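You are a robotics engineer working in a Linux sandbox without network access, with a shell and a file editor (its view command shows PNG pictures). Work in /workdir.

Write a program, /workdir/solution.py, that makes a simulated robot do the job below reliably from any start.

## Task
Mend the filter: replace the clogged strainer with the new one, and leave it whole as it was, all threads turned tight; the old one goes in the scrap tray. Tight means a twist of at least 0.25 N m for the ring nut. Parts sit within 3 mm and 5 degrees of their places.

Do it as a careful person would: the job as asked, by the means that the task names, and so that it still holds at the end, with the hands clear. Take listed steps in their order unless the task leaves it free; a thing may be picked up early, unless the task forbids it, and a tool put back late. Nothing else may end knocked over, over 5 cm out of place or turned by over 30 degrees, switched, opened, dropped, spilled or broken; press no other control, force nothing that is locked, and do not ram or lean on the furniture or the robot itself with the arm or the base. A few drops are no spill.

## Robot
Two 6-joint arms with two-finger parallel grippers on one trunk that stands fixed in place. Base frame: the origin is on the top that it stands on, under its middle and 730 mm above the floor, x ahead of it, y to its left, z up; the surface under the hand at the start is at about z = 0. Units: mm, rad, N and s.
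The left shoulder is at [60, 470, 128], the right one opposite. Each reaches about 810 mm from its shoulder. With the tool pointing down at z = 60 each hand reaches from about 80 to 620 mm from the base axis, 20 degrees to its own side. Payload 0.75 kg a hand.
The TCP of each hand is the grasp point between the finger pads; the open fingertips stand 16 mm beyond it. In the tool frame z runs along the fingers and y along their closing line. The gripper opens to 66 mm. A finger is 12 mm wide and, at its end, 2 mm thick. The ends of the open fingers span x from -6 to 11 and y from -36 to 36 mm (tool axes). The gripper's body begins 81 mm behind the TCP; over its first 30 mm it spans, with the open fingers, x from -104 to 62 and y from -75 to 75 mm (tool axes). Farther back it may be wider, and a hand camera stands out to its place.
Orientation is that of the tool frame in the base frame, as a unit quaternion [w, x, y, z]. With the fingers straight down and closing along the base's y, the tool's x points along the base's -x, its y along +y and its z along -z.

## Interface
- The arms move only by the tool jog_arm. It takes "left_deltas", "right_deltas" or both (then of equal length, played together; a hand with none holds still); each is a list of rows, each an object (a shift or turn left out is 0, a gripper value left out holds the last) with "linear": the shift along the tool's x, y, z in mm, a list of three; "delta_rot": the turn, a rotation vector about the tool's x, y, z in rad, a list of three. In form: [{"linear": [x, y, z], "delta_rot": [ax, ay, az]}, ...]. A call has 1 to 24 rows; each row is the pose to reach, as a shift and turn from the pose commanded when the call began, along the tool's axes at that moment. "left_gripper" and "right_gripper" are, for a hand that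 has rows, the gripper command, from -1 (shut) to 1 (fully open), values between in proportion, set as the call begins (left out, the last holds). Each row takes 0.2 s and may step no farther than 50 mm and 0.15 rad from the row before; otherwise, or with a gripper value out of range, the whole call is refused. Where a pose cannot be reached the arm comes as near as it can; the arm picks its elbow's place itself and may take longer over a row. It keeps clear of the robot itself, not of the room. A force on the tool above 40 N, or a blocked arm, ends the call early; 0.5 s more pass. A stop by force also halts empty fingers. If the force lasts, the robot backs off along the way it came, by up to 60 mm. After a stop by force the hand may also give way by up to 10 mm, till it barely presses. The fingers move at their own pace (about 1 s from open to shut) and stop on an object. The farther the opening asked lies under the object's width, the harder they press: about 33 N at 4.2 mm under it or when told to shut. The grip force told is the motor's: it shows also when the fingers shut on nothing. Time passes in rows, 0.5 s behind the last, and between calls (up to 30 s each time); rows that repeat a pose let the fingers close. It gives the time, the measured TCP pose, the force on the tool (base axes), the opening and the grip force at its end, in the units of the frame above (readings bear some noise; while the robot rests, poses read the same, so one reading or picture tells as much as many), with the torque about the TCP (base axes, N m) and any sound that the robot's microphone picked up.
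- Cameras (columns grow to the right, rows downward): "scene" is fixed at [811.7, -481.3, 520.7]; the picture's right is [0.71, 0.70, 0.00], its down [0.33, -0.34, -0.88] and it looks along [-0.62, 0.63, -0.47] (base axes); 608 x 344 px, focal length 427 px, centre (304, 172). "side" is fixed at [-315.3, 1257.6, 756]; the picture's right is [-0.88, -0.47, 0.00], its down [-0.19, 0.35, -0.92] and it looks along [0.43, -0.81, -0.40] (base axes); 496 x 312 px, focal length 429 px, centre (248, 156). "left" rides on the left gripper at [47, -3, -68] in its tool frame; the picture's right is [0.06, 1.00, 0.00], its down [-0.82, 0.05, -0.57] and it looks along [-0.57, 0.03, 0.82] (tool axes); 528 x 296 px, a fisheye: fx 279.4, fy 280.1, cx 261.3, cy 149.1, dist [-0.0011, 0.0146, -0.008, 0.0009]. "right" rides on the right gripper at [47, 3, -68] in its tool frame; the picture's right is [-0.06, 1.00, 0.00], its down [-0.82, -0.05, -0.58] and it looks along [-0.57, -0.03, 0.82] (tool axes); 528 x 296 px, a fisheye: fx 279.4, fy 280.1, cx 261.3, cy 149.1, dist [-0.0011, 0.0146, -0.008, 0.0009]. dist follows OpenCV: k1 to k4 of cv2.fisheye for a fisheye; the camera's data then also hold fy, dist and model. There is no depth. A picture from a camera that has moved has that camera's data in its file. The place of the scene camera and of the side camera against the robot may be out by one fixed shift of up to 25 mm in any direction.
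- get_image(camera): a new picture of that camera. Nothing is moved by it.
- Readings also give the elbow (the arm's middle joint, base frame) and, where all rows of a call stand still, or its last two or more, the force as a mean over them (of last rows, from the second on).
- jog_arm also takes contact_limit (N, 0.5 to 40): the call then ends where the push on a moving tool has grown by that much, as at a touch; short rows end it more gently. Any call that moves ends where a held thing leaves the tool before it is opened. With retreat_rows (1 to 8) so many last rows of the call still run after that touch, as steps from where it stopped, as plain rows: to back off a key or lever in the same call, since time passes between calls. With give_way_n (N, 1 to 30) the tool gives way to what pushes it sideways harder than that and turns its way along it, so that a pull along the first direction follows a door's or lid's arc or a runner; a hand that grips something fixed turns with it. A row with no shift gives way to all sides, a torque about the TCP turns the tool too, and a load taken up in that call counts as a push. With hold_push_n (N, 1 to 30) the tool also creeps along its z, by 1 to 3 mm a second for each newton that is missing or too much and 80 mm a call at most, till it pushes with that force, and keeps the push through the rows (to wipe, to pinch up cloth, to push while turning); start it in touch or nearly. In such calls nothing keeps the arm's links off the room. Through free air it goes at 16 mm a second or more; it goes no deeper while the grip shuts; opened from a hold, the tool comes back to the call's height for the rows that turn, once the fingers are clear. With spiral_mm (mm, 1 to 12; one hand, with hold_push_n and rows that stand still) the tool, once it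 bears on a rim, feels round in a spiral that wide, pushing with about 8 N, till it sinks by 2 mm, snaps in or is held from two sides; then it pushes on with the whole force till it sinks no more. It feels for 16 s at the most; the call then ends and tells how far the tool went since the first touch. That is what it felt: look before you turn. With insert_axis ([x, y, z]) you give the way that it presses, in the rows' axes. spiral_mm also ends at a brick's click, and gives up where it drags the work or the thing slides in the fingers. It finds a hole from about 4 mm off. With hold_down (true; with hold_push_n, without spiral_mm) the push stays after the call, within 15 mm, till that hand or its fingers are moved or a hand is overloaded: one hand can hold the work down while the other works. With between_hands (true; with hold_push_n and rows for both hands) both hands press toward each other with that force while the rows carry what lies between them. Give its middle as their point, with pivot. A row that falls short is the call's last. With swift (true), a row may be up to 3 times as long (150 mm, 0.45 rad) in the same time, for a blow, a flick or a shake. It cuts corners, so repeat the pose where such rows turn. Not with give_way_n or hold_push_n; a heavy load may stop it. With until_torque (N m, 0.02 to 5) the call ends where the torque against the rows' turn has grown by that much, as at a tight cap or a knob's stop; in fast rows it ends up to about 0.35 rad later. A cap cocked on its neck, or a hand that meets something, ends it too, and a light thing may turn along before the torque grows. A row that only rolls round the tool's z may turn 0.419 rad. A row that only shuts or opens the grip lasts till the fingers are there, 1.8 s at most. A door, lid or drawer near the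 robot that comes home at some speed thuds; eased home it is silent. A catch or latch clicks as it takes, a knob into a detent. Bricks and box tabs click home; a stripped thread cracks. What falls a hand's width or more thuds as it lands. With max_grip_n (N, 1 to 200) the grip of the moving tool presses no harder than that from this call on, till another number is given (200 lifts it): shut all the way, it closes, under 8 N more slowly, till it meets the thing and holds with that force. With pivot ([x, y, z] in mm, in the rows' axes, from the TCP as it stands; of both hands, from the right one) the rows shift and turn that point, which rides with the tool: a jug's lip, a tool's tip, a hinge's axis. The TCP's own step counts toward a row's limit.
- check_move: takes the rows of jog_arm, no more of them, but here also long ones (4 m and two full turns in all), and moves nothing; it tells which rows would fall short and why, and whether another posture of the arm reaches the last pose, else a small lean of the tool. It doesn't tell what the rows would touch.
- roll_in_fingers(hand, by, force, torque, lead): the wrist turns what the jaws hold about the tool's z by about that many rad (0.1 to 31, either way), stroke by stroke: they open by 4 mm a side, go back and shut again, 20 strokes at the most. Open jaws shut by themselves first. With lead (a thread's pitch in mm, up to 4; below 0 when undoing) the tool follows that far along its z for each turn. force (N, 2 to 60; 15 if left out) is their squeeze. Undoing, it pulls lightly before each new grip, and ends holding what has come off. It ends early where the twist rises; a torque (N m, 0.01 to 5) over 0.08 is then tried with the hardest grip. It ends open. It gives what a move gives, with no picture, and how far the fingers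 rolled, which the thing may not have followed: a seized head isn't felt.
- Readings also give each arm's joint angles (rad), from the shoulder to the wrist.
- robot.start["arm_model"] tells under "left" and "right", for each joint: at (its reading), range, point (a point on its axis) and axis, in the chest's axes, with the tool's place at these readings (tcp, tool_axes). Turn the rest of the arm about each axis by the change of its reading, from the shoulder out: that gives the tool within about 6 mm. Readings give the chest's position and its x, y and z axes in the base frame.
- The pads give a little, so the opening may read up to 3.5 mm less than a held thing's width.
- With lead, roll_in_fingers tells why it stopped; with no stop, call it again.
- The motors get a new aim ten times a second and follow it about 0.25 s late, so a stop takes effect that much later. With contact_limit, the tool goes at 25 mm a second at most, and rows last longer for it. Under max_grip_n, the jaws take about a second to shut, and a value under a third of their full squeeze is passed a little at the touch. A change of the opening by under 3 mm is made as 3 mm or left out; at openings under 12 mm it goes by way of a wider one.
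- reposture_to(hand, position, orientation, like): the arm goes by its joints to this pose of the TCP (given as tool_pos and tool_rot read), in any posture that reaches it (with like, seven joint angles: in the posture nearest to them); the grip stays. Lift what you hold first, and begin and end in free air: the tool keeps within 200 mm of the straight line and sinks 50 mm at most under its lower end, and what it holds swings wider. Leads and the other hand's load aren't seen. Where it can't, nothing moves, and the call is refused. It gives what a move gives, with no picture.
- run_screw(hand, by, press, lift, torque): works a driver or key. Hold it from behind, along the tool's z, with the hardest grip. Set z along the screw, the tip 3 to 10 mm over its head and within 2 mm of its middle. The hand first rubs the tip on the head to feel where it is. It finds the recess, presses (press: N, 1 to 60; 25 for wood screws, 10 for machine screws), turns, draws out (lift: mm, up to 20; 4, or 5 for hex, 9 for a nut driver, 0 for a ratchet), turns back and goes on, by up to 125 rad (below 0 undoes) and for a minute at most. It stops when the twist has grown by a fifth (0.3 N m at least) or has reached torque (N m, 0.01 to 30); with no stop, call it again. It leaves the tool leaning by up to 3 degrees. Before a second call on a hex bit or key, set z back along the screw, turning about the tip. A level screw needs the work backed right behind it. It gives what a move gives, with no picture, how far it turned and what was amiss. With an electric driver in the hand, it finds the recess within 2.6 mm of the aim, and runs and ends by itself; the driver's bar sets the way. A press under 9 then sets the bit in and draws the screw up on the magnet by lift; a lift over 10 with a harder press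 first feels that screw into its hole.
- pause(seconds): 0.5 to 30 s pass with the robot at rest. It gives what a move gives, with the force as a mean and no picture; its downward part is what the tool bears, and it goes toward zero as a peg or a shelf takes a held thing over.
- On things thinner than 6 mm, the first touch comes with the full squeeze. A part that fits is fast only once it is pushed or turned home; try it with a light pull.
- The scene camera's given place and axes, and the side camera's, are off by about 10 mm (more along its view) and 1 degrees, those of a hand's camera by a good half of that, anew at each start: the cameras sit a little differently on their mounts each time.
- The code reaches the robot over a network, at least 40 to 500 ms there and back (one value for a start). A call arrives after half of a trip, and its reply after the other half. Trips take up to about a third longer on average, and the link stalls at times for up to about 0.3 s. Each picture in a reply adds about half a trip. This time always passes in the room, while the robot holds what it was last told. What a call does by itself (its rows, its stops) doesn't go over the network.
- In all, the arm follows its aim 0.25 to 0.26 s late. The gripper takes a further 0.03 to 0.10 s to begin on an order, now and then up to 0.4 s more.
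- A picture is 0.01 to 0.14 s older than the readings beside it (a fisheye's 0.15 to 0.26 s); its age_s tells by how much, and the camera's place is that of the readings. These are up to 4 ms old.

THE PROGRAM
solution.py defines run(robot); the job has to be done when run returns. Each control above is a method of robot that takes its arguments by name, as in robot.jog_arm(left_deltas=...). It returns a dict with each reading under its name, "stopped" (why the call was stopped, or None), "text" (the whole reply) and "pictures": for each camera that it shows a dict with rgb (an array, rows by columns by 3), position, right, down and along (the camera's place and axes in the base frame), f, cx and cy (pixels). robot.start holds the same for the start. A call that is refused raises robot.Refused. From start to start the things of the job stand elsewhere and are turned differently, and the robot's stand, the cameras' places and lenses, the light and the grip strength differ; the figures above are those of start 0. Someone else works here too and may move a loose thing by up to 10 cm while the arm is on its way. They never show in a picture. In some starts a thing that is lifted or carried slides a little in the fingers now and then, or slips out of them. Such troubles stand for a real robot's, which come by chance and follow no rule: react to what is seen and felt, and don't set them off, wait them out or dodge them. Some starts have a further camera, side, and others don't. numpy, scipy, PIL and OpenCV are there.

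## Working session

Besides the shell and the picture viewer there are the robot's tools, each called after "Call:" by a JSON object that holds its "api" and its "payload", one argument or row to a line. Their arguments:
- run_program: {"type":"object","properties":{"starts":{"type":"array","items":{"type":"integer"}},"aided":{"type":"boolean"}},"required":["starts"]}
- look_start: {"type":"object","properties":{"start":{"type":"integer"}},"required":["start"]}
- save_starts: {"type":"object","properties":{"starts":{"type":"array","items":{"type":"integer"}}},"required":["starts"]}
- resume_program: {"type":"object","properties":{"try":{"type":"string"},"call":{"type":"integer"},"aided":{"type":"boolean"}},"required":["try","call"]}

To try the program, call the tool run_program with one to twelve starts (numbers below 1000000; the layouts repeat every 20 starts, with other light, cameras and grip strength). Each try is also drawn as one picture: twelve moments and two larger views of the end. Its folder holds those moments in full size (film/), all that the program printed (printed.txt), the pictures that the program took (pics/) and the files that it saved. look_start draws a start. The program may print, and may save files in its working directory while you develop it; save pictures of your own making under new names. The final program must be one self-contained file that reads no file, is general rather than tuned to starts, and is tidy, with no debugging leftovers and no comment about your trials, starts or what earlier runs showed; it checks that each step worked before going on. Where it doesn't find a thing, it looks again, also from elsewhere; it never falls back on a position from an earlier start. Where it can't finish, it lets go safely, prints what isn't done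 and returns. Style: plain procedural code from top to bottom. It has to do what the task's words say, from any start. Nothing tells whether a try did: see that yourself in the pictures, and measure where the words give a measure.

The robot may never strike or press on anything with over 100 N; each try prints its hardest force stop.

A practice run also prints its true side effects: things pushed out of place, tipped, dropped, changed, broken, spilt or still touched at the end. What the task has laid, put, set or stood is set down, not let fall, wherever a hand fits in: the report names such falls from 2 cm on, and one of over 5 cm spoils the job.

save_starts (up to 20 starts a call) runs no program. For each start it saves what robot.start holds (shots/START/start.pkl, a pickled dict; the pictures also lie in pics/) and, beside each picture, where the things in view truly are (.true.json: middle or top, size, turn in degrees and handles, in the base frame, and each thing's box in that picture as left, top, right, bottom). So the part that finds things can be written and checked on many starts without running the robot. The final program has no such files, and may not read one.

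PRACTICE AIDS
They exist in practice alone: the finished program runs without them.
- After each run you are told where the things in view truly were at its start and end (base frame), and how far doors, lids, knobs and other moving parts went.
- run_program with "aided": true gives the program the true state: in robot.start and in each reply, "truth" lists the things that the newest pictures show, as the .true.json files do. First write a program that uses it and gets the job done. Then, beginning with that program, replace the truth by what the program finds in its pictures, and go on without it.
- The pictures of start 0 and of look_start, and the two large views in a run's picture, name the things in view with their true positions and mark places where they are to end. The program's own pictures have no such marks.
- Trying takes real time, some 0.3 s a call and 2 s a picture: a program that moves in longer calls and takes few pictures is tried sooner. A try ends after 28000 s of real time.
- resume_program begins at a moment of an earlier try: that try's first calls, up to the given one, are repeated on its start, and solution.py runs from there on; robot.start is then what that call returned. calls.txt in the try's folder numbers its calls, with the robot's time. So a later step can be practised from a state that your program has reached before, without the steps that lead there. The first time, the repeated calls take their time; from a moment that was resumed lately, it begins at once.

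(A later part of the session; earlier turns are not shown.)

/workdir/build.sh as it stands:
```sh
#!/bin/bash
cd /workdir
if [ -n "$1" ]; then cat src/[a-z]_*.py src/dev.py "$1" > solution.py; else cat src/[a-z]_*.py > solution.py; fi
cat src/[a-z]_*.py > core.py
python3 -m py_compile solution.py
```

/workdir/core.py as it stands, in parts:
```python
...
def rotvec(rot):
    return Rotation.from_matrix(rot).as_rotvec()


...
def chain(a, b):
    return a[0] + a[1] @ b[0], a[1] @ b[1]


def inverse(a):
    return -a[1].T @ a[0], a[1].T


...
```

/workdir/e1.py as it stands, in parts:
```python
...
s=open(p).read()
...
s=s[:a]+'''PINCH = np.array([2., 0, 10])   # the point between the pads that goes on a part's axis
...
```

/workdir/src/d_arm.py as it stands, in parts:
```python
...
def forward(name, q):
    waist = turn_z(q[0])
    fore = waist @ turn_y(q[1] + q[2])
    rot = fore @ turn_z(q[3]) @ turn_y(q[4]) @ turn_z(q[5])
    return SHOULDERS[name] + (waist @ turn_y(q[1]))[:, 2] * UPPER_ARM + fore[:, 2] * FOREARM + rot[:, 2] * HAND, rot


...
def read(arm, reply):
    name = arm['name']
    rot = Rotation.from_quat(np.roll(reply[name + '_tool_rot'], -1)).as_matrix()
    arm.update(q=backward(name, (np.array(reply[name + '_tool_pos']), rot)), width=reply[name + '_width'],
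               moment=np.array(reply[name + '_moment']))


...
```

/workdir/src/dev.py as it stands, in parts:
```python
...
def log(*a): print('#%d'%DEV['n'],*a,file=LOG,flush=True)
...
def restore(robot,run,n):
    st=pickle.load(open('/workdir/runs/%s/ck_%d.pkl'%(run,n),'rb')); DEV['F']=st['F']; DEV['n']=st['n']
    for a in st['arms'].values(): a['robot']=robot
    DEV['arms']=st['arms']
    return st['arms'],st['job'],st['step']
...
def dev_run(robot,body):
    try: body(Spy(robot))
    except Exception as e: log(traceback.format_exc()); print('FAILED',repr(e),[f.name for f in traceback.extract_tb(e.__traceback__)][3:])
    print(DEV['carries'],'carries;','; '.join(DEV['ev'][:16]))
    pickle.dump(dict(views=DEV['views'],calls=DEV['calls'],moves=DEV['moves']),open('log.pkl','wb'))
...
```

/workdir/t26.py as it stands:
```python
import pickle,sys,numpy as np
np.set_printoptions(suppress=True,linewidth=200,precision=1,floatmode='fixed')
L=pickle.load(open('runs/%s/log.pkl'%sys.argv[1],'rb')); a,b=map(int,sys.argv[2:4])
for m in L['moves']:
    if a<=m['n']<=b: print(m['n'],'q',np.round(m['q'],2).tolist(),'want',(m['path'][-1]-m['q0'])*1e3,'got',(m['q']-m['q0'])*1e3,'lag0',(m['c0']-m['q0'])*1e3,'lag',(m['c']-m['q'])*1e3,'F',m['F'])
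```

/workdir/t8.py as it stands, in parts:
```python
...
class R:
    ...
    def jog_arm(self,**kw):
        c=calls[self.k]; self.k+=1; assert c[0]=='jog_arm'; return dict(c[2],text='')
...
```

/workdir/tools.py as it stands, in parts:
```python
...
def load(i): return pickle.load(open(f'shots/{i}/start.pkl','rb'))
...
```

```bash
cd /workdir; python3 t26.py 022_start71 350 385 | cut -c1-300 | sed -e 's/q \[[^]]*\]//' ; grep -E "^#(36[0-5]|37[2-7]|38[6-8]) in" runs/022_start71/log.txt | cut -c1-120
```

```text
350  want [ -1.6  -1.3  12.4   1.4 -16.6   4.9] got [-0.1  0.5  1.5  0.9 -4.6  4.4] lag0 [  2.9 -15.3 -15.9   1.4   7.1  -0.9] lag [ -2.6 -17.1  -5.0   4.6  -6.1  -0.4] F [2.9, 3.3, 2.0]
351  want [ -1.5  -1.3  12.3   0.6 -14.0   0.5] got [  0.3   0.8   8.9  -0.1 -14.1   0.8] lag0 [ -2.6 -17.1  -5.0   4.6  -6.1  -0.4] lag [ -4.4 -19.1  -1.6   5.2  -6.0  -0.6] F [5.4, 7.9, 2.6]
352  want [-1.8  0.3  9.8  0.7 -8.5 -0.2] got [ -0.3  -1.9  16.5  -0.1 -14.6  -1.5] lag0 [ -4.4 -19.1  -1.6   5.2  -6.0  -0.6] lag [ -5.9 -17.0  -8.3   6.0   0.1   0.7] F [6.7, 8.5, 2.4]
354  want [ 1.2  0.0 -4.1  0.0  0.0  0.0] got [  3.7  -0.6 -16.5   1.1   0.1  -7.0] lag0 [ -2.3 -18.0  -9.9   2.8  -0.3  -7.5] lag [  0.3 -17.4 -12.5   1.7  -0.4  -0.5] F [-7.0, -6.5, -3.3]
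355  want [-3.0  2.3 12.5  0.0  0.0  0.0] got [-2.6  7.4 21.9  0.0 -8.1 -0.0] lag0 [  0.3 -17.4 -12.5   1.7  -0.4  -0.5] lag [ -4.0  -1.3 -12.9   1.7   7.7  -0.5] F [-0.7, -1.0, 4.0]
356  want [ 0.0 -9.0 -2.8  0.0  0.0  0.0] got [-0.0  4.3 -4.7 -0.1  3.2  2.3] lag0 [ -4.0  -1.3 -12.9   1.7   7.7  -0.5] lag [ -4.0 -28.6 -19.9   1.8   4.4  -2.8] F [0.8, 1.5, -5.3]
357  want [  0.0 -13.8   0.0   0.0   0.0   0.0] got [ 0.4 -8.7 -1.4 -1.0  3.0  0.3] lag0 [ -4.0 -28.6 -19.9   1.8   4.4  -2.8] lag [ -4.3 -33.7 -18.5   2.8   1.5  -3.1] F [1.1, 2.2, -6.1]
359  want [ 0.0  5.5 -0.8  0.0  0.0  0.0] got [-0.6 -1.1  1.4  1.6 -1.7 -0.5] lag0 [ -2.7 -26.3 -14.7   2.0   6.8  -2.4] lag [ -2.0 -13.2 -22.2   0.5   8.5  -1.8] F [-5.9, -8.3, -0.3]
369  want [1.3 6.1 6.3 0.0 0.0 0.0] got [ 3.1 -0.5 12.4 -1.9 -5.0 -6.4] lag0 [ -1.4 -24.6 -11.2   1.1   5.6  -7.6] lag [ -1.4 -13.1 -17.0   3.0  10.5  -1.2] F [5.5, 6.7, 1.6]
371  want [ 0.0  5.5 -0.8  0.0  0.0  0.0] got [-0.1 -1.2  1.4  0.2 -3.0 -0.1] lag0 [ -2.8 -25.6 -22.7   0.5   9.3  -4.8] lag [ -2.7 -13.0 -28.2   0.3  12.3  -4.7] F [4.6, 4.8, -1.4]
381  want [ 3.9 21.8 11.8  0.0  0.0  0.0] got [-0.3  8.4  8.9  1.8 -0.2 -6.2] lag0 [ -2.1 -24.8  -6.5   1.8   0.6  -7.1] lag [ 2.7 -6.3 -3.5 -0.0  0.8 -0.9] F [1.5, 1.2, 3.4]
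382  want [ 4.1 13.8  2.5  0.0  0.0  0.0] got [ 6.1 12.1  5.1 -0.9 -3.0  0.4] lag0 [ 2.7 -6.3 -3.5 -0.0  0.8 -0.9] lag [ 0.6 -4.7 -6.1  0.9  3.8 -1.3] F [2.3, 0.4, 4.7]
383  want [-2.3  0.0  0.0  0.0  0.0  0.0] got [-1.1  1.3  3.3 -0.2 -1.8 -0.9] lag0 [ 0.6 -4.7 -6.1  0.9  3.8 -1.3] lag [-4.6 -6.0 -9.4  1.1  5.6 -0.3] F [-3.0, -3.2, 1.4]
385  want [ 0.0  5.5 -0.9  0.0  0.0  0.0] got [-0.5  3.3 -5.6  1.2  6.6 -0.8] lag0 [ -0.9 -13.1  -9.4   0.6   6.7  -2.9] lag [ -0.4  -2.4 -10.4  -0.6   0.0  -2.1] F [-9.1, -12.9, 2.1]
#360 in 0.87 q5 -1.74 lag [-0.4 13.8 -1.1 -2.7 -4.5  9.3] M 0.00 at [-0.7  0.5 90.9] w 57.2 bowl[ 0.0  0.0 65.6] y-91 t0
#361 in 1.74 q5 -0.87 lag [-0.1 14.9  2.7 -1.4 -6.8 10.2] M -0.02 at [-0.0  0.7 92.3] w 57.2 bowl[ 0.0  0.0 66.6] y-141 
#362 in 2.61 q5 0.00 lag [  0.1  15.2   6.8  -3.4 -10.2   8.7] M 0.01 at [-0.0  1.2 93.4] w 57.2 bowl[-1.0  0.0 67.6] y1
#363 in 3.48 q5 0.88 lag [ -0.9  14.6   8.4   0.4 -10.6   1.8] M -0.05 at [ 0.4  1.2 93.3] w 57.2 bowl[-1.0  1.0 67.6] y
#364 in 4.35 q5 1.75 lag [ 0.4 15.7  7.5  0.4 -9.6  7.4] M 0.04 at [ 0.9  0.8 93.3] w 57.2 bowl[ 0.0  2.0 67.6] y69 t0 g
#365 in 5.22 q5 2.62 lag [ 0.9 15.5  2.3  1.7 -2.7  4.7] M -0.01 at [ 1.3  0.5 91.4] w 57.2 bowl[ 1.0  1.0 65.6] y19 t0 
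#372 in 6.09 q5 -1.74 lag [ 0.6 13.8  2.1  0.4 -2.7  7.3] M 0.08 at [ 0.3  0.7 92.9] w 57.2 bowl[ 2.0  0.0 65.6] y-58 t0
#373 in 6.96 q5 -0.87 lag [ 1.9 14.8  2.8  0.1 -2.7  7.5] M 0.03 at [ 1.0  0.5 93.3] w 57.2 bowl[ 1.0 -1.0 66.6] y-108 t
#374 in 7.83 q5 0.01 lag [ 1.7 14.2  8.2 -1.5 -7.9  3.9] M 0.01 at [ 0.9  1.0 94.3] w 57.2 bowl[ 0.0  0.0 67.6] y-158 t0
#375 in 8.70 q5 0.87 lag [ 2.1 14.7 11.5 -1.5 -7.1  6.9] M -0.02 at [ 1.7  1.7 95.3] w 57.2 bowl[ 1.0  1.0 68.6] y153 t0
#376 in 9.57 q5 1.74 lag [ 5.1 15.5  9.5  0.1 -6.3  7.8] M 0.03 at [ 2.9  0.3 94.8] w 57.2 bowl[ 2.0  1.0 67.6] y103 t0 
#377 in 10.44 q5 2.61 lag [ 5.1 15.6  7.2 -3.2 -9.0 11.4] M 0.00 at [ 1.6 -0.1 93.9] w 57.2 bowl[ 2.0  1.0 67.6] y53 t0 
#386 in 11.31 q5 -1.74 lag [ 0.8  4.0  7.6 -6.9 -8.7 13.4] M 0.06 at [-0.6  1.7 84.2] w 57.1 bowl[ 1.0  0.0 62.6] y4 t0 
#387 in 12.18 q5 -0.88 lag [ 0.9  5.6  4.8 -6.2 -0.1 19.6] M 0.10 at [ 0.2  2.4 83.9] w 57.1 bowl[ 1.0  0.0 62.6] y-46 t
#388 in 13.05 q5 -0.00 lag [ 2.7  0.9 11.4 -3.2 -5.1 13.2] M 0.05 at [ 1.7  1.9 83.2] w 56.9 bowl[ 0.0  0.0 62.6] y-96 t
```

```bash
cd /workdir; python3 t26.py 022_start67 128 165 | cut -c1-300 | sed -e 's/want.*lag0/lag0/' -e 's/F \[.*//'; grep -v "stops so far" runs/022_start67/log.txt | grep ">>" | cut -c1-400; grep -h ">>" runs/02[12]_start*/log.txt | grep -v "stops so far" | cut -d' ' -f2- | sed -e 's/[0-9.]\+/N/g' | sort | uniq -c
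```

```text
128 q [-1.06, 0.29, 1.82, -0.04, 0.9, -0.01] lag0 [-16.9 -58.2  12.9 -25.7  50.6 110.6] lag [-16.4 -38.6  20.2 -25.5  43.5 112.0] 
129 q [-1.06, 0.29, 1.82, -0.04, 0.89, -0.01] lag0 [-16.4 -38.6  20.2 -25.5  43.5 112.0] lag [-14.2 -33.1  15.6 -29.7  51.9 112.0] 
130 q [-1.06, 0.3, 1.82, -0.03, 0.89, -0.01] lag0 [-14.2 -33.1  15.6 -29.7  51.9 112.0] lag [ -9.6 -34.1   7.8 -32.3  52.4 113.5] 
131 q [-1.06, 0.31, 1.82, -0.04, 0.88, -0.01] lag0 [ -9.6 -34.1   7.8 -32.3  52.4 113.5] lag [ -9.6 -38.3  24.1 -29.9  39.7 113.7] 
132 q [-1.06, 0.31, 1.83, -0.04, 0.86, -0.0] lag0 [ -9.6 -38.3  24.1 -29.9  39.7 113.7] lag [-11.5 -35.7  21.3 -21.7  45.7 109.2] 
133 q [-1.06, 0.31, 1.83, -0.04, 0.86, -0.02] lag0 [-11.5 -35.7  21.3 -21.7  45.7 109.2] lag [-16.3 -28.9  22.9 -23.9  42.2 102.0] 
134 q [-1.06, 0.31, 1.84, -0.03, 0.85, -0.02] lag0 [-16.3 -28.9  22.9 -23.9  42.2 102.0] lag [-15.7 -22.3  22.1 -31.2  47.7 116.7] 
137 q [-1.06, 0.11, 1.74, -0.04, 1.16, -0.01] lag0 [-13.6 -49.9  12.3 -28.3  50.5 113.1] lag [ -5.3 -39.3 -22.3 -28.4  65.4 116.0] 
138 q [-1.07, -0.0, 1.8, -0.04, 1.21, -0.02] lag0 [ -5.3 -39.3 -22.3 -28.4  65.4 116.0] lag [ 11.5 -39.4  -8.8 -30.5  70.4 131.3] 
140 q [-0.89, 0.68, 0.77, -0.05, 1.57, 0.02] lag0 [ 11.5 -39.4  -8.8 -30.5  70.4 131.3] lag [-37.8  10.8 -44.4 -12.1  53.2  67.8] 
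142 q [-0.94, 0.79, 0.72, -0.03, 1.51, -0.01] lag0 [-37.8  10.8 -44.4 -12.1  53.2  67.8] lag [-44.3 -25.5  -4.5 -17.1  35.9  64.0] 
144 q [-0.94, 0.82, 0.72, -0.05, 1.49, -0.01] lag0 [-44.3 -25.5  -4.5 -17.1  35.9  64.0] lag [-46.1 -11.0   8.5 -15.8  29.4  61.9] 
145 q [-0.93, 0.82, 0.72, -0.05, 1.49, -0.01] lag0 [-46.1 -11.0   8.5 -15.8  29.4  61.9] lag [-43.9 -30.9   7.8 -15.5  29.1  63.9] 
146 q [-0.94, 0.82, 0.72, -0.04, 1.49, -0.01] lag0 [-43.9 -30.9   7.8 -15.5  29.1  63.9] lag [-47.3 -37.2  -6.3 -17.6  30.8  65.3] 
147 q [-0.94, 0.82, 0.72, -0.04, 1.48, -0.01] lag0 [-47.3 -37.2  -6.3 -17.6  30.8  65.3] lag [-46.9 -43.8  -8.4 -17.7  32.0  65.8] 
148 q [-0.94, 0.81, 0.72, -0.04, 1.48, -0.01] lag0 [-46.9 -43.8  -8.4 -17.7  32.0  65.8] lag [-46.3 -39.7 -10.1 -21.6  33.9  66.7] 
149 q [-0.94, 0.81, 0.72, -0.04, 1.48, -0.02] lag0 [-46.3 -39.7 -10.1 -21.6  33.9  66.7] lag [-44.5 -20.7  -8.7 -20.9  35.5  68.1] 
150 q [-0.94, 0.81, 0.73, -0.04, 1.48, -0.02] lag0 [-44.5 -20.7  -8.7 -20.9  35.5  68.1] lag [-41.6 -14.8   6.9 -17.2  33.3  67.6] 
151 q [-0.93, 0.82, 0.72, -0.04, 1.49, -0.01] lag0 [-41.6 -14.8   6.9 -17.2  33.3  67.6] lag [-43.0 -15.9   1.5 -16.5  25.7  63.6] 
152 q [-0.93, 0.81, 0.72, -0.05, 1.49, -0.01] lag0 [-43.0 -15.9   1.5 -16.5  25.7  63.6] lag [-48.8 -15.2  -2.4 -15.8  27.6  65.3] 
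153 q [-0.94, 0.81, 0.72, -0.04, 1.48, -0.02] lag0 [-48.8 -15.2  -2.4 -15.8  27.6  65.3] lag [-46.5 -14.0  -7.3 -20.0  35.2  69.7] 
154 q [-0.94, 0.82, 0.73, -0.04, 1.48, -0.02] lag0 [-46.5 -14.0  -7.3 -20.0  35.2  69.7] lag [-41.0 -34.2   4.2 -19.7  33.9  69.5] 
156 q [-0.94, 0.81, 0.73, -0.04, 1.48, -0.01] lag0 [-41.0 -34.2   4.2 -19.7  33.9  69.5] lag [-40.2 -34.0 -17.4 -20.5  40.7  66.2] 
157 q [-0.94, 0.81, 0.72, -0.04, 1.48, -0.01] lag0 [-40.2 -34.0 -17.4 -20.5  40.7  66.2] lag [-41.5 -36.1 -12.5 -18.6  37.0  64.3] 
159 q [-0.94, 0.81, 0.71, -0.04, 1.5, 0.01] lag0 [-44.1 -21.7  -9.0 -20.3  40.6  74.1] lag [-44.8 -23.0  -9.3 -18.0  33.7  65.9] 
160 q [-0.94, 0.81, 0.7, -0.04, 1.5, 0.01] lag0 [-44.8 -23.0  -9.3 -18.0  33.7  65.9] lag [-46.3 -22.6 -13.8 -17.0  34.5  60.5] 
161 q [-0.94, 0.81, 0.7, -0.04, 1.51, -0.0] lag0 [-46.3 -22.6 -13.8 -17.0  34.5  60.5] lag [-46.3 -13.8 -19.3 -18.2  44.6  64.3] 
162 q [-0.94, 0.81, 0.68, -0.04, 1.53, 0.02] lag0 [-46.3 -13.8 -19.3 -18.2  44.6  64.3] lag [-47.0 -13.1 -14.2 -19.2  36.7  70.5] 
163 q [-0.94, 0.81, 0.67, -0.04, 1.54, 0.01] lag0 [-47.0 -13.1 -14.2 -19.2  36.7  70.5] lag [-47.3  -9.6 -21.8 -15.7  46.0  58.7] 
164 q [-0.94, 0.81, 0.65, -0.04, 1.55, 0.0] lag0 [-47.3  -9.6 -21.8 -15.7  46.0  58.7] lag [-47.4  -3.8 -22.4 -12.8  44.4  56.8] 
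165 q [-0.94, 0.82, 0.62, -0.04, 1.58, 0.0] lag0 [-47.4  -3.8 -22.4 -12.8  44.4  56.8] lag [-47.6   1.1 -31.4 -13.6  50.1  56.4] 
```

```bash
cd /workdir; python3 t26.py 022_start67 78 127 | cut -c1-300 | sed -e 's/want.*lag0/lag0/' -e 's/F \[.*//' | awk '{print}' | sed -n '1,45p' | cut -c1-150; cat > t27.py <<'E'
import pickle,sys,glob,numpy as np
np.set_printoptions(suppress=True,linewidth=200,precision=0,floatmode='fixed')
for f in sorted(glob.glob('runs/0%s_start*/log.pkl'%sys.argv[1])):
    L=pickle.load(open(f,'rb')); lag=np.array([m['c']-m['q'] for m in L['moves']])*1e3
    print(f[5:-8],'max',lag.max(0),'min',lag.min(0),'Fz %.0f %.0f'%(min(m['F'][2] for m in L['moves']),max(m['F'][2] for m in L['moves'])),'elbow min %.2f'%min(m['q'][2] for m in L['moves']),'%.2f'%max(m['q'][4] for m in L['moves']))
E
python3 t27.py '2[12]'
```

```text
78 q [-0.94, 0.68, 1.06, -0.04, 1.44, -0.05] lag0 [-46.5  -8.6 -10.8 -13.5  39.2  66.2] lag [-41.4 -44.6   8.7 -11.7  33.4  66.4] 
80 q [-0.95, 0.45, 1.09, -0.02, 1.37, -0.02] lag0 [-41.4 -44.6   8.7 -11.7  33.4  66.4] lag [-30.4 -27.5 -24.8 -28.8  42.2  83.9] 
82 q [-0.94, 0.56, 1.06, -0.04, 1.28, -0.0] lag0 [-30.4 -27.5 -24.8 -28.8  42.2  83.9] lag [-32.4  -3.5 -24.9 -31.4  46.0  76.0] 
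84 q [-0.94, 0.74, 0.97, -0.05, 1.21, -0.02] lag0 [-32.4  -3.5 -24.9 -31.4  46.0  76.0] lag [-40.0 -11.2 -11.3 -24.1  36.4  69.4] 
85 q [-0.94, 0.75, 0.97, -0.04, 1.21, -0.02] lag0 [-40.0 -11.2 -11.3 -24.1  36.4  69.4] lag [-40.3 -14.3   7.4 -26.0  33.8  70.8] 
86 q [-0.94, 0.75, 0.98, -0.04, 1.21, -0.02] lag0 [-40.3 -14.3   7.4 -26.0  33.8  70.8] lag [-41.8 -31.7  10.3 -25.8  32.1  70.9] 
87 q [-0.94, 0.75, 0.98, -0.04, 1.21, -0.02] lag0 [-41.8 -31.7  10.3 -25.8  32.1  70.9] lag [-44.1 -35.8   6.2 -25.7  35.6  70.5] 
88 q [-0.94, 0.75, 0.98, -0.04, 1.21, -0.02] lag0 [-44.1 -35.8   6.2 -25.7  35.6  70.5] lag [-43.7 -39.7  -2.2 -28.3  35.6  75.6] 
89 q [-0.94, 0.75, 0.97, -0.04, 1.22, -0.02] lag0 [-43.7 -39.7  -2.2 -28.3  35.6  75.6] lag [-44.2 -43.1   2.9 -25.3  26.4  72.8] 
92 q [-0.94, 0.75, 0.97, -0.04, 1.22, -0.02] lag0 [-34.3 -20.1   7.9 -23.2  38.5  72.4] lag [-35.2 -29.9  -3.4 -21.1  44.6  71.0] 
93 q [-0.94, 0.75, 0.96, -0.04, 1.23, -0.03] lag0 [-35.2 -29.9  -3.4 -21.1  44.6  71.0] lag [-36.6 -33.3  -4.0 -19.9  39.7  68.3] 
94 q [-0.94, 0.75, 0.96, -0.04, 1.23, -0.03] lag0 [-36.6 -33.3  -4.0 -19.9  39.7  68.3] lag [-37.1 -35.9  -4.4 -20.2  30.6  73.9] 
95 q [-0.94, 0.75, 0.96, -0.04, 1.23, -0.03] lag0 [-37.1 -35.9  -4.4 -20.2  30.6  73.9] lag [-38.0 -38.3  -7.6 -21.3  29.0  76.3] 
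96 q [-0.94, 0.75, 0.95, -0.04, 1.23, -0.02] lag0 [-38.0 -38.3  -7.6 -21.3  29.0  76.3] lag [-39.1 -40.9  -3.7 -23.7  27.6  75.9] 
97 q [-0.94, 0.74, 0.96, -0.04, 1.23, -0.03] lag0 [-39.1 -40.9  -3.7 -23.7  27.6  75.9] lag [-39.6 -42.9  -9.3 -25.9  47.1  78.3] 
98 q [-0.94, 0.74, 0.95, -0.04, 1.25, -0.02] lag0 [-39.6 -42.9  -9.3 -25.9  47.1  78.3] lag [-40.8 -43.7 -11.6 -27.0  40.2  72.1] 
99 q [-0.94, 0.74, 0.94, -0.04, 1.25, -0.03] lag0 [-40.8 -43.7 -11.6 -27.0  40.2  72.1] lag [-41.8 -45.6  -4.6 -26.3  29.4  65.6] 
100 q [-0.94, 0.74, 0.94, -0.04, 1.26, -0.03] lag0 [-41.8 -45.6  -4.6 -26.3  29.4  65.6] lag [-42.6 -43.2 -10.2 -20.2  43.7  68.0] 
101 q [-0.94, 0.74, 0.93, -0.04, 1.27, -0.03] lag0 [-42.6 -43.2 -10.2 -20.2  43.7  68.0] lag [-43.6 -12.3  -8.6 -23.7  36.5  73.9] 
102 q [-0.94, 0.74, 0.93, -0.04, 1.27, -0.02] lag0 [-43.6 -12.3  -8.6 -23.7  36.5  73.9] lag [-44.6 -11.2 -15.9 -25.7  45.7  72.6] 
103 q [-0.94, 0.74, 0.9, -0.05, 1.3, -0.02] lag0 [-44.6 -11.2 -15.9 -25.7  45.7  72.6] lag [-46.2 -17.0  -5.3 -22.1  33.9  63.3] 
104 q [-0.94, 0.74, 0.9, -0.04, 1.31, -0.03] lag0 [-46.2 -17.0  -5.3 -22.1  33.9  63.3] lag [-45.6 -34.8  -7.3 -21.4  32.9  67.3] 
105 q [-0.93, 0.74, 0.91, -0.04, 1.3, -0.03] lag0 [-45.6 -34.8  -7.3 -21.4  32.9  67.3] lag [-37.7 -42.3   7.5 -25.8  30.4  74.3] 
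106 q [-0.93, 0.74, 0.91, -0.05, 1.29, -0.02] lag0 [-37.7 -42.3   7.5 -25.8  30.4  74.3] lag [-43.9 -47.7   9.8 -21.2  26.1  68.1] 
107 q [-0.94, 0.73, 0.92, -0.04, 1.28, -0.03] lag0 [-43.9 -47.7   9.8 -21.2  26.1  68.1] lag [-46.0 -46.6   4.6 -21.9  29.3  66.1] 
108 q [-0.94, 0.73, 0.92, -0.04, 1.3, -0.03] lag0 [-46.0 -46.6   4.6 -21.9  29.3  66.1] lag [-44.1 -39.6  -5.8 -26.3  36.7  70.0] 
109 q [-0.93, 0.73, 0.9, -0.04, 1.32, -0.03] lag0 [-44.1 -39.6  -5.8 -26.3  36.7  70.0] lag [-38.8 -10.4 -12.7 -28.0  37.8  70.1] 
110 q [-0.93, 0.73, 0.87, -0.04, 1.33, -0.03] lag0 [-38.8 -10.4 -12.7 -28.0  37.8  70.1] lag [-43.4 -11.6 -12.8 -28.5  36.9  72.4] 
111 q [-0.94, 0.73, 0.85, -0.04, 1.35, -0.02] lag0 [-43.4 -11.6 -12.8 -28.5  36.9  72.4] lag [-44.1 -30.5 -11.1 -28.1  34.6  70.3] 
112 q [-0.94, 0.73, 0.85, -0.05, 1.36, -0.02] lag0 [-44.1 -30.5 -11.1 -28.1  34.6  70.3] lag [-44.8 -31.4 -23.9 -25.0  46.8  63.0] 
113 q [-0.94, 0.73, 0.83, -0.04, 1.37, -0.03] lag0 [-44.8 -31.4 -23.9 -25.0  46.8  63.0] lag [-44.2 -33.2 -13.7 -22.5  37.5  63.2] 
114 q [-0.94, 0.73, 0.82, -0.04, 1.39, -0.03] lag0 [-44.2 -33.2 -13.7 -22.5  37.5  63.2] lag [-43.2 -34.7 -16.7 -26.8  39.6  66.1] 
115 q [-0.93, 0.73, 0.8, -0.04, 1.4, -0.03] lag0 [-43.2 -34.7 -16.7 -26.8  39.6  66.1] lag [-39.2 -36.4 -13.6 -25.3  35.3  69.4] 
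116 q [-0.93, 0.73, 0.79, -0.04, 1.42, -0.03] lag0 [-39.2 -36.4 -13.6 -25.3  35.3  69.4] lag [-42.8 -33.3 -22.4 -23.9  44.1  68.7] 
117 q [-0.94, 0.73, 0.76, -0.04, 1.44, -0.03] lag0 [-42.8 -33.3 -22.4 -23.9  44.1  68.7] lag [-43.7 -11.3 -23.9 -27.2  46.3  70.1] 
118 q [-0.94, 0.73, 0.74, -0.04, 1.46, -0.03] lag0 [-43.7 -11.3 -23.9 -27.2  46.3  70.1] lag [-43.6  -6.6 -27.1 -29.6  46.9  73.9] 
119 q [-0.94, 0.74, 0.71, -0.04, 1.49, -0.03] lag0 [-43.6  -6.6 -27.1 -29.6  46.9  73.9] lag [-41.9  -0.0 -32.9 -31.0  50.7  74.0] 
120 q [-0.93, 0.75, 0.66, -0.05, 1.53, -0.02] lag0 [-41.9  -0.0 -32.9 -31.0  50.7  74.0] lag [-40.0  -0.1 -31.5 -25.3  47.4  69.0] 
121 q [-0.93, 0.76, 0.63, -0.04, 1.55, -0.03] lag0 [-40.0  -0.1 -31.5 -25.3  47.4  69.0] lag [-44.7  -5.4 -20.7 -18.2  38.2  64.3] 
123 q [-1.09, 0.18, 1.66, -0.03, 1.14, -0.05] lag0 [-44.7  -5.4 -20.7 -18.2  38.2  64.3] lag [ -8.2 -23.6  -0.1 -29.4  55.3 108.7] 
125 q [-1.05, 0.31, 1.79, -0.04, 0.91, -0.01] lag0 [ -8.2 -23.6  -0.1 -29.4  55.3 108.7] lag [-13.1 -31.1  14.6 -27.0  49.5 107.2] 
126 q [-1.06, 0.31, 1.8, -0.04, 0.91, -0.01] lag0 [-13.1 -31.1  14.6 -27.0  49.5 107.2] lag [-16.2 -58.2  18.6 -29.1  49.2 110.4] 
127 q [-1.06, 0.29, 1.81, -0.04, 0.91, -0.01] lag0 [-16.2 -58.2  18.6 -29.1  49.2 110.4] lag [-16.9 -58.2  12.9 -25.7  50.6 110.6] 
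021_start62 max [14. 12. 12. 10. 17. 17.] min [ -8. -43. -39.  -9. -19. -15.] Fz -9 19 elbow min 0.62 1.70
021_start63 max [ 9. 15. 14.  9. 15.  9.] min [ -8. -40. -31.  -7. -18. -14.] Fz -9 22 elbow min 0.54 1.74
021_start65 max [ 7. 21. 10. 10. 13. 21.] min [ -6. -40. -23.  -9. -18.  -8.] Fz -9 26 elbow min 0.76 1.69
021_start66 max [ 7. 17. 16.  6. 15. 10.] min [ -9. -45. -31. -11. -23. -11.] Fz -8 22 elbow min 0.64 1.71
021_start67 max [ 6. 20.  9. 10. 14.  9.] min [-13. -44. -33. -14. -17. -17.] Fz -10 23 elbow min 0.46 1.74
021_start75 max [11. 14. 18. 10. 12. 11.] min [ -8. -48. -31.  -9. -19. -12.] Fz -9 24 elbow min 0.65 1.74
022_start64 max [ 7.  9. 11.  7. 14. 11.] min [-10. -39. -26.  -8. -18. -13.] Fz -8 16 elbow min 0.44 1.70
022_start67 max [ 29.  11.  65.  10.  72. 156.] min [-132.  -61.  -44.  -33.  -12.   -9.] Fz -9 32 elbow min 0.52 1.75
022_start68 max [ 6. 18. 13.  9. 16. 10.] min [ -8. -43. -28.  -8. -17. -16.] Fz -8 25 elbow min 0.47 1.72
022_start69 max [ 6. 12. 20.  9.  8. 13.] min [ -7. -42. -23.  -7. -27. -13.] Fz -9 22 elbow min 0.75 1.71
022_start70 max [ 8. 14.  8.  9. 12. 20.] min [ -8. -41. -25. -11. -17. -18.] Fz -8 20 elbow min 0.85 1.69
022_start71 max [ 8. 12. 12. 11. 19. 15.] min [-11. -39. -36.  -7. -14. -19.] Fz -9 27 elbow min 0.50 1.70
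022_start72 max [ 9. 22.  8.  7. 12. 14.] min [ -7. -43. -27. -11. -15. -10.] Fz -8 25 elbow min 0.63 1.69
022_start73 max [10. 12. 11. 10. 14. 12.] min [ -9. -40. -27. -10. -13. -12.] Fz -10 19 elbow min 0.82 1.69
022_start76 max [ 8. 19. 11.  8. 11. 17.] min [ -9. -42. -31. -16. -16. -13.] Fz -8 23 elbow min 0.58 1.70
022_start77 max [ 6. 12. 11.  9. 13. 11.] min [-10. -39. -23.  -9. -18. -17.] Fz -9 19 elbow min 0.84 1.71
022_start79 max [12. 12. 17.  8. 15. 12.] min [-11. -48. -36.  -7. -24. -11.] Fz -8 20 elbow min 0.45 1.71
```

```bash
cd /workdir; python3 t26.py 022_start67 0 40 | cut -c1-300 | sed -e 's/F \[.*//' -e 's/want.*got/got/' | head -12 | cut -c1-220; head -22 runs/022_start67/log.txt | cut -c1-200; head -14 runs/022_start67/calls.txt; python3 - <<'E'
import pickle
L=pickle.load(open('/workdir/runs/022_start67/log.pkl','rb'))
for k,kw,o in L['calls'][:6]: print(k,kw,{a:o[a] for a in o if a in('clock','stopped','left_tool_pos','left_joint angles')})
E
```

```text
3 q [0.48, -0.31, 1.77, 0.0, 1.69, -0.0] got [-434.5 -858.5  991.8    5.0 -141.2 -912.5] lag0 [ 0.1 -5.2 -2.3 -0.7  1.9 -0.1] lag [  1.1 -10.5  -2.5  -2.3   3.3   2.0] 
4 q [-1.05, 0.13, 1.28, -0.0, 1.49, 0.0] got [-164.9 -243.8  339.2   -4.8 -353.5  878.8] lag0 [ 0.7 -4.9  2.2 -1.0 -1.7  0.4] lag [ -4.7 -22.2  -3.0   1.9  -1.2   0.8] 
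6 q [-0.94, 0.17, 1.35, -0.04, 1.37, -0.02] got [ 110.2   32.7   65.4  -36.9 -122.7  -16.4] lag0 [ -4.7 -22.2  -3.0   1.9  -1.2   0.8] lag [ 1.6 -1.4 -4.8 -0.1  0.1 -0.8] 
8 q [-1.08, 0.4, 1.26, 0.13, 1.27, -0.6] got [-144.6  237.9  -86.4  167.2  -99.4 -587.8] lag0 [ 1.6 -1.4 -4.8 -0.1  0.1 -0.8] lag [ -3.9  -2.3 -17.8   4.9   1.9  -5.9] 
10 q [-0.48, -0.32, 1.76, -0.04, 1.73, -0.03] got [ 604.4 -728.8  504.4 -162.4  460.9  575.3] lag0 [ -3.9  -2.3 -17.8   4.9   1.9  -5.9] lag [-2.9 -9.5 -2.7 -0.7  5.9 -2.9] 
11 q [0.99, 0.31, 1.19, 0.0, 1.36, 0.0] got [ 508.0  620.9 -583.9   -3.1 -336.3    4.9] lag0 [  1.1 -10.5  -2.5  -2.3   3.3   2.0] lag [  1.7  -3.0 -16.0   1.6  -1.2  -2.9] 
13 q [0.85, 0.52, 1.1, 0.19, 1.3, -0.54] got [-135.6  207.0  -85.7  189.2  -56.2 -542.5] lag0 [  1.7  -3.0 -16.0   1.6  -1.2  -2.9] lag [ -2.5  -6.8 -13.9   3.8  -1.2  -3.6] 
15 q [0.79, 0.11, 1.46, 0.04, 1.45, -0.0] got [ -61.7 -407.7  357.5 -152.7  146.8  539.9] lag0 [ -2.5  -6.8 -13.9   3.8  -1.2  -3.6] lag [ -2.5 -21.8  -4.0  -1.8   6.5   4.7] 
17 q [0.64, 0.25, 1.55, 0.04, 1.22, 0.01] got [-150.3  139.2   88.2   -0.3 -225.0    8.3] lag0 [ -2.5 -21.8  -4.0  -1.8   6.5   4.7] lag [-4.1 -4.2  0.3 -2.0 -6.1  0.1] 
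19 q [0.48, -0.32, 1.77, 0.04, 1.71, 0.0] got [-163.4 -569.4  224.6    3.5  485.5   -5.0] lag0 [-4.1 -4.2  0.3 -2.0 -6.1  0.1] lag [-1.4 -8.1 -3.3 -1.1  5.0  4.3] 
20 q [-0.73, 0.04, 1.53, -0.03, 1.48, -0.04] got [-252.2  365.7 -232.4    1.6 -250.7   -9.1] lag0 [-2.9 -9.5 -2.7 -0.7  5.9 -2.9] lag [  0.5  -3.2 -14.2  -2.1  -5.5   7.8] 
22 q [-0.73, 0.29, 1.49, -0.04, 1.26, -0.01] got [  -0.7  251.8  -46.1   -4.9 -221.3   27.5] lag0 [  0.5  -3.2 -14.2  -2.1  -5.5   7.8] lag [  1.0  -2.3 -17.2  -0.3  -2.7   3.4] 
#0 checkpoint 0
#0 STEP 0
#3   mv r 19 at [ 239.5 -376.0  253.2] miss [-0.5  0.0 -2.8] 0.6 w 65.9 Fz 2.8 
#4   mv l 15 at [251.6 137.0 283.8] miss [ 1.0 -1.2 -8.4] 1.3 w 65.9 Fz 7.5 
#5 look 0 l True at [-126.4  110.9  286.3] corr [-22.0  13.9   2.5] [-0.9 -3.4 -0.8]
#6   mv l 5 at [-85.9 116.2 256.8] miss [-1.3  0.1  2.2] 0.4 w 65.9 Fz 2.8 
#7 look 1 l True at [-85.6 116.8 256.8] corr [ 0.3  0.7 -0.0] [ 0.1  0.1 -0.0]
#8   mv l 9 at [-79.9  47.7 190.9] miss [ 0.2  0.5 -1.7] 0.2 w 35.9 Fz -1.1 
#9 look 2 l True at [-80.4  47.3 190.4] corr [-0.4 -0.5 -0.5] [-0.1 -0.2 -0.0]
#10   mv l 22 at [-147.7  355.1  256.6] miss [0.8 0.5 3.2] 0.8 w 35.9 Fz 3.9 
#11   mv r 20 at [ -80.9 -118.4  250.1] miss [-0.9  0.9 -4.5] 0.6 w 65.9 Fz -0.8 
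#12 look 3 r True at [ -68.6 -111.6  254.4] corr [12.3  6.8  4.2] [ 0.2 -2.8  1.0]
#13   mv r 9 at [-16.6 -91.1 191.4] miss [ 0.7  0.3 -1.2] 0.1 w 35.9 Fz -3.1 
#14 look 4 r True at [-16.7 -90.3 190.8] corr [-0.0  0.8 -0.6] [-0.2  0.3  0.1]
#14 find tray [   0 -160]
#15   mv r 11 at [ -65.9 -228.5  238.0] miss [0.8 0.7 0.1] 0.3 w 65.9 Fz 2.4 
#16 look 5 r True at [ -66.2 -228.7  237.0] corr [-0.3 -0.2 -1.0] [ 0.0 -0.0  0.0]
#16 spot tray True [  41.7 -214.8    9.9] tray[  40.0 -215.0   12.0] y-90 t0
#17   mv r 8 at [  -2.9 -248.1  161.6] miss [-0.5  0.4  2.6] 0.1 w 65.9 Fz 3.9 
#18 look 6 r True at [  -2.7 -248.0  161.3] corr [ 0.2  0.1 -0.3] [0.0 0.0 0.0]
#18 spot tray True [  41.3 -214.1   10.2] tray[  40.0 -215.0   12.0] y-90 t0
#18 find new [  0 160]
1 0.9 s reposture_to
2 1.9 s reposture_to
3 6.7 s jog_arm
4 10.9 s jog_arm
5 11.2 s get_image
6 15.9 s jog_arm
7 16.2 s get_image
8 19.6 s jog_arm
9 19.9 s get_image
10 26.0 s jog_arm
11 31.0 s jog_arm
12 31.3 s get_image
13 35.2 s jog_arm
14 35.5 s get_image
reposture_to {'hand': 'left', 'position': [313.6000000000002, 162.49999999999986, 288.7000000000001], 'orientation': [-0.004999837507921408, 0.0019999350031685726, 0.9999675015842892, 0.005999805009505689]} {'stopped': None, 'clock': 0.9, 'left_tool_pos': [314.0, 161.9, 287.4], 'left_joint angles': [0.881, 0.182, 0.0, 1.138, 0.0, 1.843, 0.878]}
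reposture_to {'hand': 'right', 'position': [333.0, -117.30000000000004, 265.49999999999994], 'orientation': [-0.002999943001624438, -0.001999962001082913, 0.9999810005414829, -0.004999905002707391]} {'stopped': None, 'clock': 1.9, 'left_tool_pos': [313.9, 162.0, 287.1], 'left_joint angles': [0.881, 0.182, 0.0, 1.138, 0.0, 1.843, 0.878]}
jog_arm {} {'stopped': None, 'clock': 6.7, 'left_tool_pos': [314.0, 162.3, 285.8], 'left_joint angles': [0.881, 0.183, 0.0, 1.141, 0.0, 1.843, 0.878]}
jog_arm {'left_gripper': 1.0} {'stopped': None, 'clock': 10.9, 'left_tool_pos': [251.6, 137.0, 283.8], 'left_joint angles': [1.047, -0.063, 0.0, 1.477, 0.003, 1.489, 0.0]}
get_image {'camera': 'left'} {'stopped': None}
jog_arm {'left_gripper': 1.0} {'stopped': None, 'clock': 15.9, 'left_tool_pos': [291.8, 141.5, 254.4], 'left_joint angles': [0.937, -0.03, 0.0, 1.541, 0.04, 1.368, 0.014]}
```

```bash
cd /workdir; python3 t26.py 022_start67 23 78 | cut -c1-300 | sed -e 's/F \[.*//' -e 's/want.*got/got/' -e 's/lag0.*lag /lag /' | head -40 | cut -c1-180; sed -n '28,40p' runs/022_start67/log.txt | cut -c1-200;  sed -n '24,32p' runs/022_start67/calls.txt
```

```text
24 q [-0.93, 0.66, 1.07, -0.03, 1.45, -0.01] got [-203.7  370.7 -419.8    4.6  197.0   -3.5] lag [ -2.3  -2.4 -19.8  -0.2   8.8  -0.1] 
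26 q [-0.94, 0.99, 0.52, -0.04, 1.68, -0.02] got [  -4.1  321.7 -547.2   -3.8  232.4   -7.9] lag [ -1.9   1.7 -31.3  -1.3  12.6   3.1] 
28 q [-0.94, 0.99, 0.57, -0.04, 1.62, -0.01] got [ -0.1  -0.1  54.9   1.4 -69.7   9.5] lag [  3.1 -18.0   5.0  -2.7  -6.9   1.4] 
29 q [-0.94, 0.99, 0.6, -0.04, 1.61, -0.01] got [-0.1  0.6 27.2  0.6 -7.2 -1.2] lag [  3.2 -18.6  -6.2  -3.3   0.2   2.6] 
30 q [-0.94, 0.99, 0.59, -0.04, 1.62, -0.01] got [  1.8   1.0 -15.6  -3.4   8.4   1.3] lag [  1.4 -19.5  -3.3   0.1  -8.1   1.3] 
31 q [-0.94, 0.98, 0.62, -0.04, 1.59, -0.01] got [ -0.0  -3.9  37.6   0.9 -31.0   1.2] lag [ -2.6 -22.7  -8.8   2.9   3.4  -4.7] 
32 q [-0.94, 0.98, 0.65, -0.04, 1.56, -0.01] got [ -0.2   0.1  28.6   1.7 -23.4  -2.0] lag [ -3.0 -24.5  -9.8   1.7   5.4  -6.0] 
34 q [-0.92, 0.98, 0.64, -0.03, 1.55, 2.54] got [-2.2 -2.7  3.4  0.1  2.1  3.7] lag [-49.7 -34.1  25.7  -7.9  19.1  64.0] 
35 q [-0.92, 0.97, 0.65, -0.03, 1.54, 2.52] got [ -1.0  -7.0  11.1  -1.8 -11.4 -14.9] lag [-73.7 -38.2  33.5  -6.1  30.5  78.8] 
36 q [-0.92, 0.97, 0.66, -0.02, 1.54, 2.51] got [ -4.4  -2.7   4.1   9.8  -0.4 -13.0] lag [-92.6 -43.7  47.4 -15.9  30.9  91.8] 
37 q [-0.93, 0.97, 0.66, -0.01, 1.54, 2.49] got [ -4.2  -2.2   3.9   9.7  -0.5 -18.8] lag [-110.9  -47.2   59.1  -25.6   31.4  110.6] 
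38 q [-0.93, 0.96, 0.67, -0.01, 1.53, 2.49] got [-0.9 -3.6  6.6  1.4 -4.4 -2.9] lag [-131.8  -47.3   64.8  -27.0   35.8  113.5] 
39 q [-0.97, 0.96, 0.69, -0.0, 1.55, 2.54] got [-40.8  -2.0  21.0   5.7  20.6  50.4] lag [-112.5  -47.8   52.5  -32.7   15.2   63.1] 
40 q [-0.97, 0.98, 0.66, -0.01, 1.57, 2.53] got [ -0.6  14.2 -26.1  -4.6  19.0 -10.7] lag [-89.8 -36.7  36.5 -28.1  -3.8  73.8] 
41 q [-0.96, 0.98, 0.64, -0.01, 1.57, 2.51] got [  7.0   8.6 -18.8  -7.2   3.0 -13.2] lag [-75.9 -38.0  28.4 -20.9  -6.8  87.1] 
42 q [-0.96, 0.99, 0.63, -0.02, 1.58, 2.51] got [  2.8   5.5 -10.7  -1.4   0.9  -3.1] lag [-63.0 -43.5  27.2 -19.5  -7.7  90.2] 
43 q [-0.96, 0.99, 0.62, -0.02, 1.58, 2.51] got [ 1.8  3.3 -6.6 -4.3  4.7 -2.5] lag [-50.8 -59.4  31.5 -15.2 -12.4  92.6] 
49 q [-0.97, 0.99, 0.62, 0.01, 1.57, 2.53] got [ 1.1 -1.9  5.3  1.5 -7.7  1.0] lag [-50.0 -57.4  39.3 -10.9   9.7  69.7] 
50 q [-0.96, 0.98, 0.64, 0.01, 1.57, 2.54] got [ 10.7 -14.7  14.3  -1.0  -6.7   6.7] lag [-46.4 -54.6  30.1  -9.9  16.4  62.9] 
51 q [-0.95, 0.98, 0.64, 0.01, 1.57, 2.53] got [ 3.7 -2.4 -1.5 -1.4 -0.4 -2.5] lag [-46.7 -52.3  20.1  -8.5  16.8  65.4] 
57 q [-0.96, 0.97, 0.64, 0.02, 1.56, 2.53] got [-0.4 -1.4 11.8  0.0  1.0 -0.6] lag [-48.5 -46.6  40.0  -9.6  11.6  68.1] 
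58 q [-0.96, 0.97, 0.66, 0.02, 1.55, 2.53] got [ 0.0 -0.3 14.4  0.1 -5.6  2.1] lag [-48.6 -46.3  33.3  -9.7  17.2  66.0] 
64 q [-0.96, 0.96, 0.66, 0.03, 1.54, 2.53] got [-1.1 -2.2  3.0  1.5 -2.3  5.1] lag [-51.5 -56.8  35.2  -9.9  12.8  67.0] 
65 q [-0.96, 0.96, 0.66, 0.03, 1.54, 2.53] got [-1.4  1.1 -2.3 -0.0  1.3 -1.3] lag [-51.5 -61.3  41.7  -9.9  11.5  68.3] 
71 q [-0.97, 0.95, 0.68, 0.05, 1.53, 2.53] got [-1.6 -7.8 18.1  1.4  2.4  4.4] lag [-50.4 -58.4  37.2 -13.1  15.2  68.5] 
77 q [-0.94, 0.95, 0.55, -0.04, 1.66, -0.01] got [  41.7   11.6 -140.7 -106.1  147.8   66.9] lag [-46.5  -8.6 -10.8 -13.5  39.2  66.2] 
78 q [-0.94, 0.68, 1.06, -0.04, 1.44, -0.05] got [  -5.0 -266.1  508.8   -4.1 -224.9  -48.7] lag [-41.4 -44.6   8.7 -11.7  33.4  66.4] 
#23 look 8 l True at [-19.9 172.1 160.7] corr [ 0.1  0.5 -0.2] [-0.1 -0.1  0.0]
#23 spot new True [ 21.7 134.7  12.3] new[ 22.0 134.0  12.5] y137 t0
#23 checkpoint 1
#23 STEP 1
#24   mv l 9 at [-38.7  57.5 121.2] miss [ 2.2  0.7 -0.8] 0.3 w 65.9 Fz -1.7 
#25 look 9 l True at [-38.4  57.5 121.3] corr [0.3 0.1 0.1] [0.0 0.1 0.0]
#26   mv l 5 at [ -1.0   0.8 116.9] miss [-1.0  0.8 -1.1] 0.4 w 65.9 Fz -4.8 
#27 look 10 l True at [ -0.8   0.1 116.9] corr [ 0.2 -0.7  0.1] [ 0.0 -0.0  0.0]
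#28   mv l 2 at [  1.6  -2.7 100.6] miss [ 1.6 -2.7  5.1] 0.7 w 65.9 Fz 4.0 
#29   mv l 1 at [-0.7  0.6 92.1] miss [-0.4  0.8 -3.7] 0.3 w 65.9 Fz -2.6 
#30   mv l 1 at [ 0.4 -0.4 96.2] miss [ 0.7 -0.4  3.0] 0.2 w 65.9 Fz -3.4 
#31   mv l 1 at [-0.3  0.8 87.1] miss [-0.3  0.8 -6.1] 0.4 w 65.9 Fz 2.9 
#32   mv l 1 at [-0.9  2.1 78.5] miss [-0.9  2.1 -5.6] 0.7 w 65.9 Fz -1.7 
24 63.5 s jog_arm
25 63.9 s get_image
26 66.5 s jog_arm
27 66.8 s get_image
28 68.8 s jog_arm
29 69.8 s jog_arm
30 70.8 s jog_arm
31 71.9 s jog_arm
32 72.9 s jog_arm
```

```bash
cd /workdir; cat > x11.py <<'E'
def test(robot):
    L=pickle.load(open('/workdir/runs/022_start67/log.pkl','rb'))
    m=[m for m in L['moves'] if m['n']==32][0]
    arms,job,step=restore(robot,'022_start67',23); arm=arms['left']
    read(arm,robot.start); arm['command']=m['c']
    print(robot.start['text'])
    r=robot.r; jog=r.jog_arm
    change=np.zeros(6); change[5]=2.6-arm['command'][5]; rows=7
    origin=inverse(forward('left',arm['command']))
    steps=[chain(origin,forward('left',arm['command']+change*k/rows)) for k in range(1,rows+1)]
    D=[dict(linear=s.tolist(),delta_rot=rotvec(R).tolist()) for s,R in steps]
    print(r.check_move(left_deltas=D)['text'])
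    out=r.jog_arm(left_deltas=D); print(out['text']); print([k for k in out])
def run(robot): dev_run(robot,test)
E
./build.sh x11.py
```

```text
(no output)
```

Call:
{"api": "resume_program", "payload": {
  "try": "022_start67",
  "call": 32
}}

```text
start 67: the program ran to its end; ended at 76 s after 2 calls; force stops 0; side effects: filter nut is still touched; picture: runs/023_start67/film.png
truly, at the start (base frame, mm): strainer middle [397.0, 154.0, 40.0], turned 137.0 degrees; swirl cap middle [375.0, 20.0, 132.0], turned -90.0 degrees; filter bowl middle [375.0, 20.0, 109.0], turned -90.0 degrees; ring nut middle [375.0, 20.0, 67.0], turned -90.0 degrees; clogged strainer middle [375.0, 20.0, 101.0], turned -90.0 degrees; scrap tray top [415.0, -195.0, 16.0], turned -90.0 degrees; scrap tray middle [415.0, -195.0, 26.0], turned -90.0 degrees; filter head middle [375.0, 20.0, 49.0], turned -90.0 degrees; water filter job board middle [355.0, 20.0, 10.0], turned -90.0 degrees; leaflet middle [637.0, 20.0, 133.0], turned -90.0 degrees
truly, at the end (base frame, mm): strainer middle [395.0, 156.0, 40.0], turned 137.0 degrees; swirl cap middle [369.0, 22.0, 134.0], turned -90.0 degrees; filter bowl middle [369.0, 23.0, 111.0], turned -90.0 degrees; ring nut middle [370.0, 23.0, 69.0], turned -91.0 degrees; clogged strainer middle [370.0, 22.0, 102.0], turned -90.0 degrees; scrap tray top [413.0, -193.0, 16.0], turned -90.0 degrees; filter head middle [371.0, 23.0, 50.0], turned -90.0 degrees; water filter job board middle [353.0, 22.0, 10.0], turned -90.0 degrees; scrap tray middle [413.0, -193.0, 26.0], turned -90.0 degrees; leaflet middle [637.0, 20.0, 133.0], turned -90.0 degrees
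clock: 72.9
left_tool_pos: [376.0, 28.1, 79.6]
left_tool_rot: [-0.033, 0.446, 0.895, -0.004]
left_wrist_force: [3.1, -3.2, -1.8]
left_moment: [-0.14, -0.24, 0.01]
left_width: 65.9
left_grip_force: 0.1
left_joint angles: [0.935, 0.789, 0.0, 0.843, 0.037, 1.566, 0.01]
left_elbow: [211.0, 265.0, 297.2]
right_tool_pos: [231.4, -372.8, 254.5]
right_tool_rot: [-0.014, -0.236, 0.972, 0.016]
right_wrist_force: [1.2, 1.5, -0.3]
right_moment: [0.03, -0.02, -0.03]
right_width: 65.9
right_grip_force: 0.1
right_joint angles: [0.475, -0.52, 0.0, 1.97, 0.04, 1.71, 0.003]
right_elbow: [-26.1, -515.2, 417.9]
left joints allow a turn about the tool's z of: [2.967, -2.967]
chest position: [-0.1, 0.2, 128.1]
chest axes: [[1.0, 0.0, 0.0], [0.0, 1.0, 0.0], [0.0, 0.0, 1.0]]
every row is in reach
clock: 75.7
left_tool_pos: [391.5, 31.8, 82.0]
left_tool_rot: [0.001, 0.989, -0.148, -0.017]
left_wrist_force: [14.0, -13.6, -3.0]
left_moment: [-0.01, -0.22, 0.69]
left_width: 65.9
left_grip_force: 0.1
left_joint angles: [0.915, 0.787, 0.0, 0.838, 0.026, 1.539, -2.527]
left_elbow: [215.0, 269.1, 298.0]
right_tool_pos: [231.3, -372.9, 254.5]
right_tool_rot: [-0.014, -0.236, 0.972, 0.016]
right_wrist_force: [1.1, 1.5, -0.5]
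right_moment: [0.02, -0.03, 0.0]
right_width: 65.9
right_grip_force: 0.0
right_joint angles: [0.475, -0.52, 0.0, 1.97, 0.04, 1.71, 0.003]
right_elbow: [-27.0, -515.0, 418.0]
left joints allow a turn about the tool's z of: [0.349, -5.585]
chest position: [-0.1, 0.2, 128.1]
chest axes: [[1.0, 0.0, 0.0], [0.0, 1.0, 0.0], [0.0, 0.0, 1.0]]
['stopped', 'text', 'clock', 'left_tool_pos', 'left_tool_rot', 'left_wrist_force', 'left_moment', 'left_width', 'left_grip_force', 'left_joint angles', 'left_elbow', 'right_tool_pos', 'right_tool_rot', 'right_wrist_force', 'right_moment', 'right_width', 'right_grip_force', 'right_joint angles', 'right_elbow', "left joints allow a turn about the tool's z of", 'chest position', 'chest axes', 'pictures']
0 carries;
```

```bash
cd /workdir/runs/023_start67; ls . film; python3 -c "
from PIL import Image
im=Image.open('film.png'); print(im.size)"
```

```text
.:
calls.txt
film
film.png
log.pkl
log.txt
printed.txt
solution.py

film:
00_0s.png
01_7s.png
02_16s.png
03_26s.png
04_31s.png
05_39s.png
06_50s.png
07_58s.png
08_64s.png
09_69s.png
10_76s.png
11_76s.png
(1280, 1000)
```

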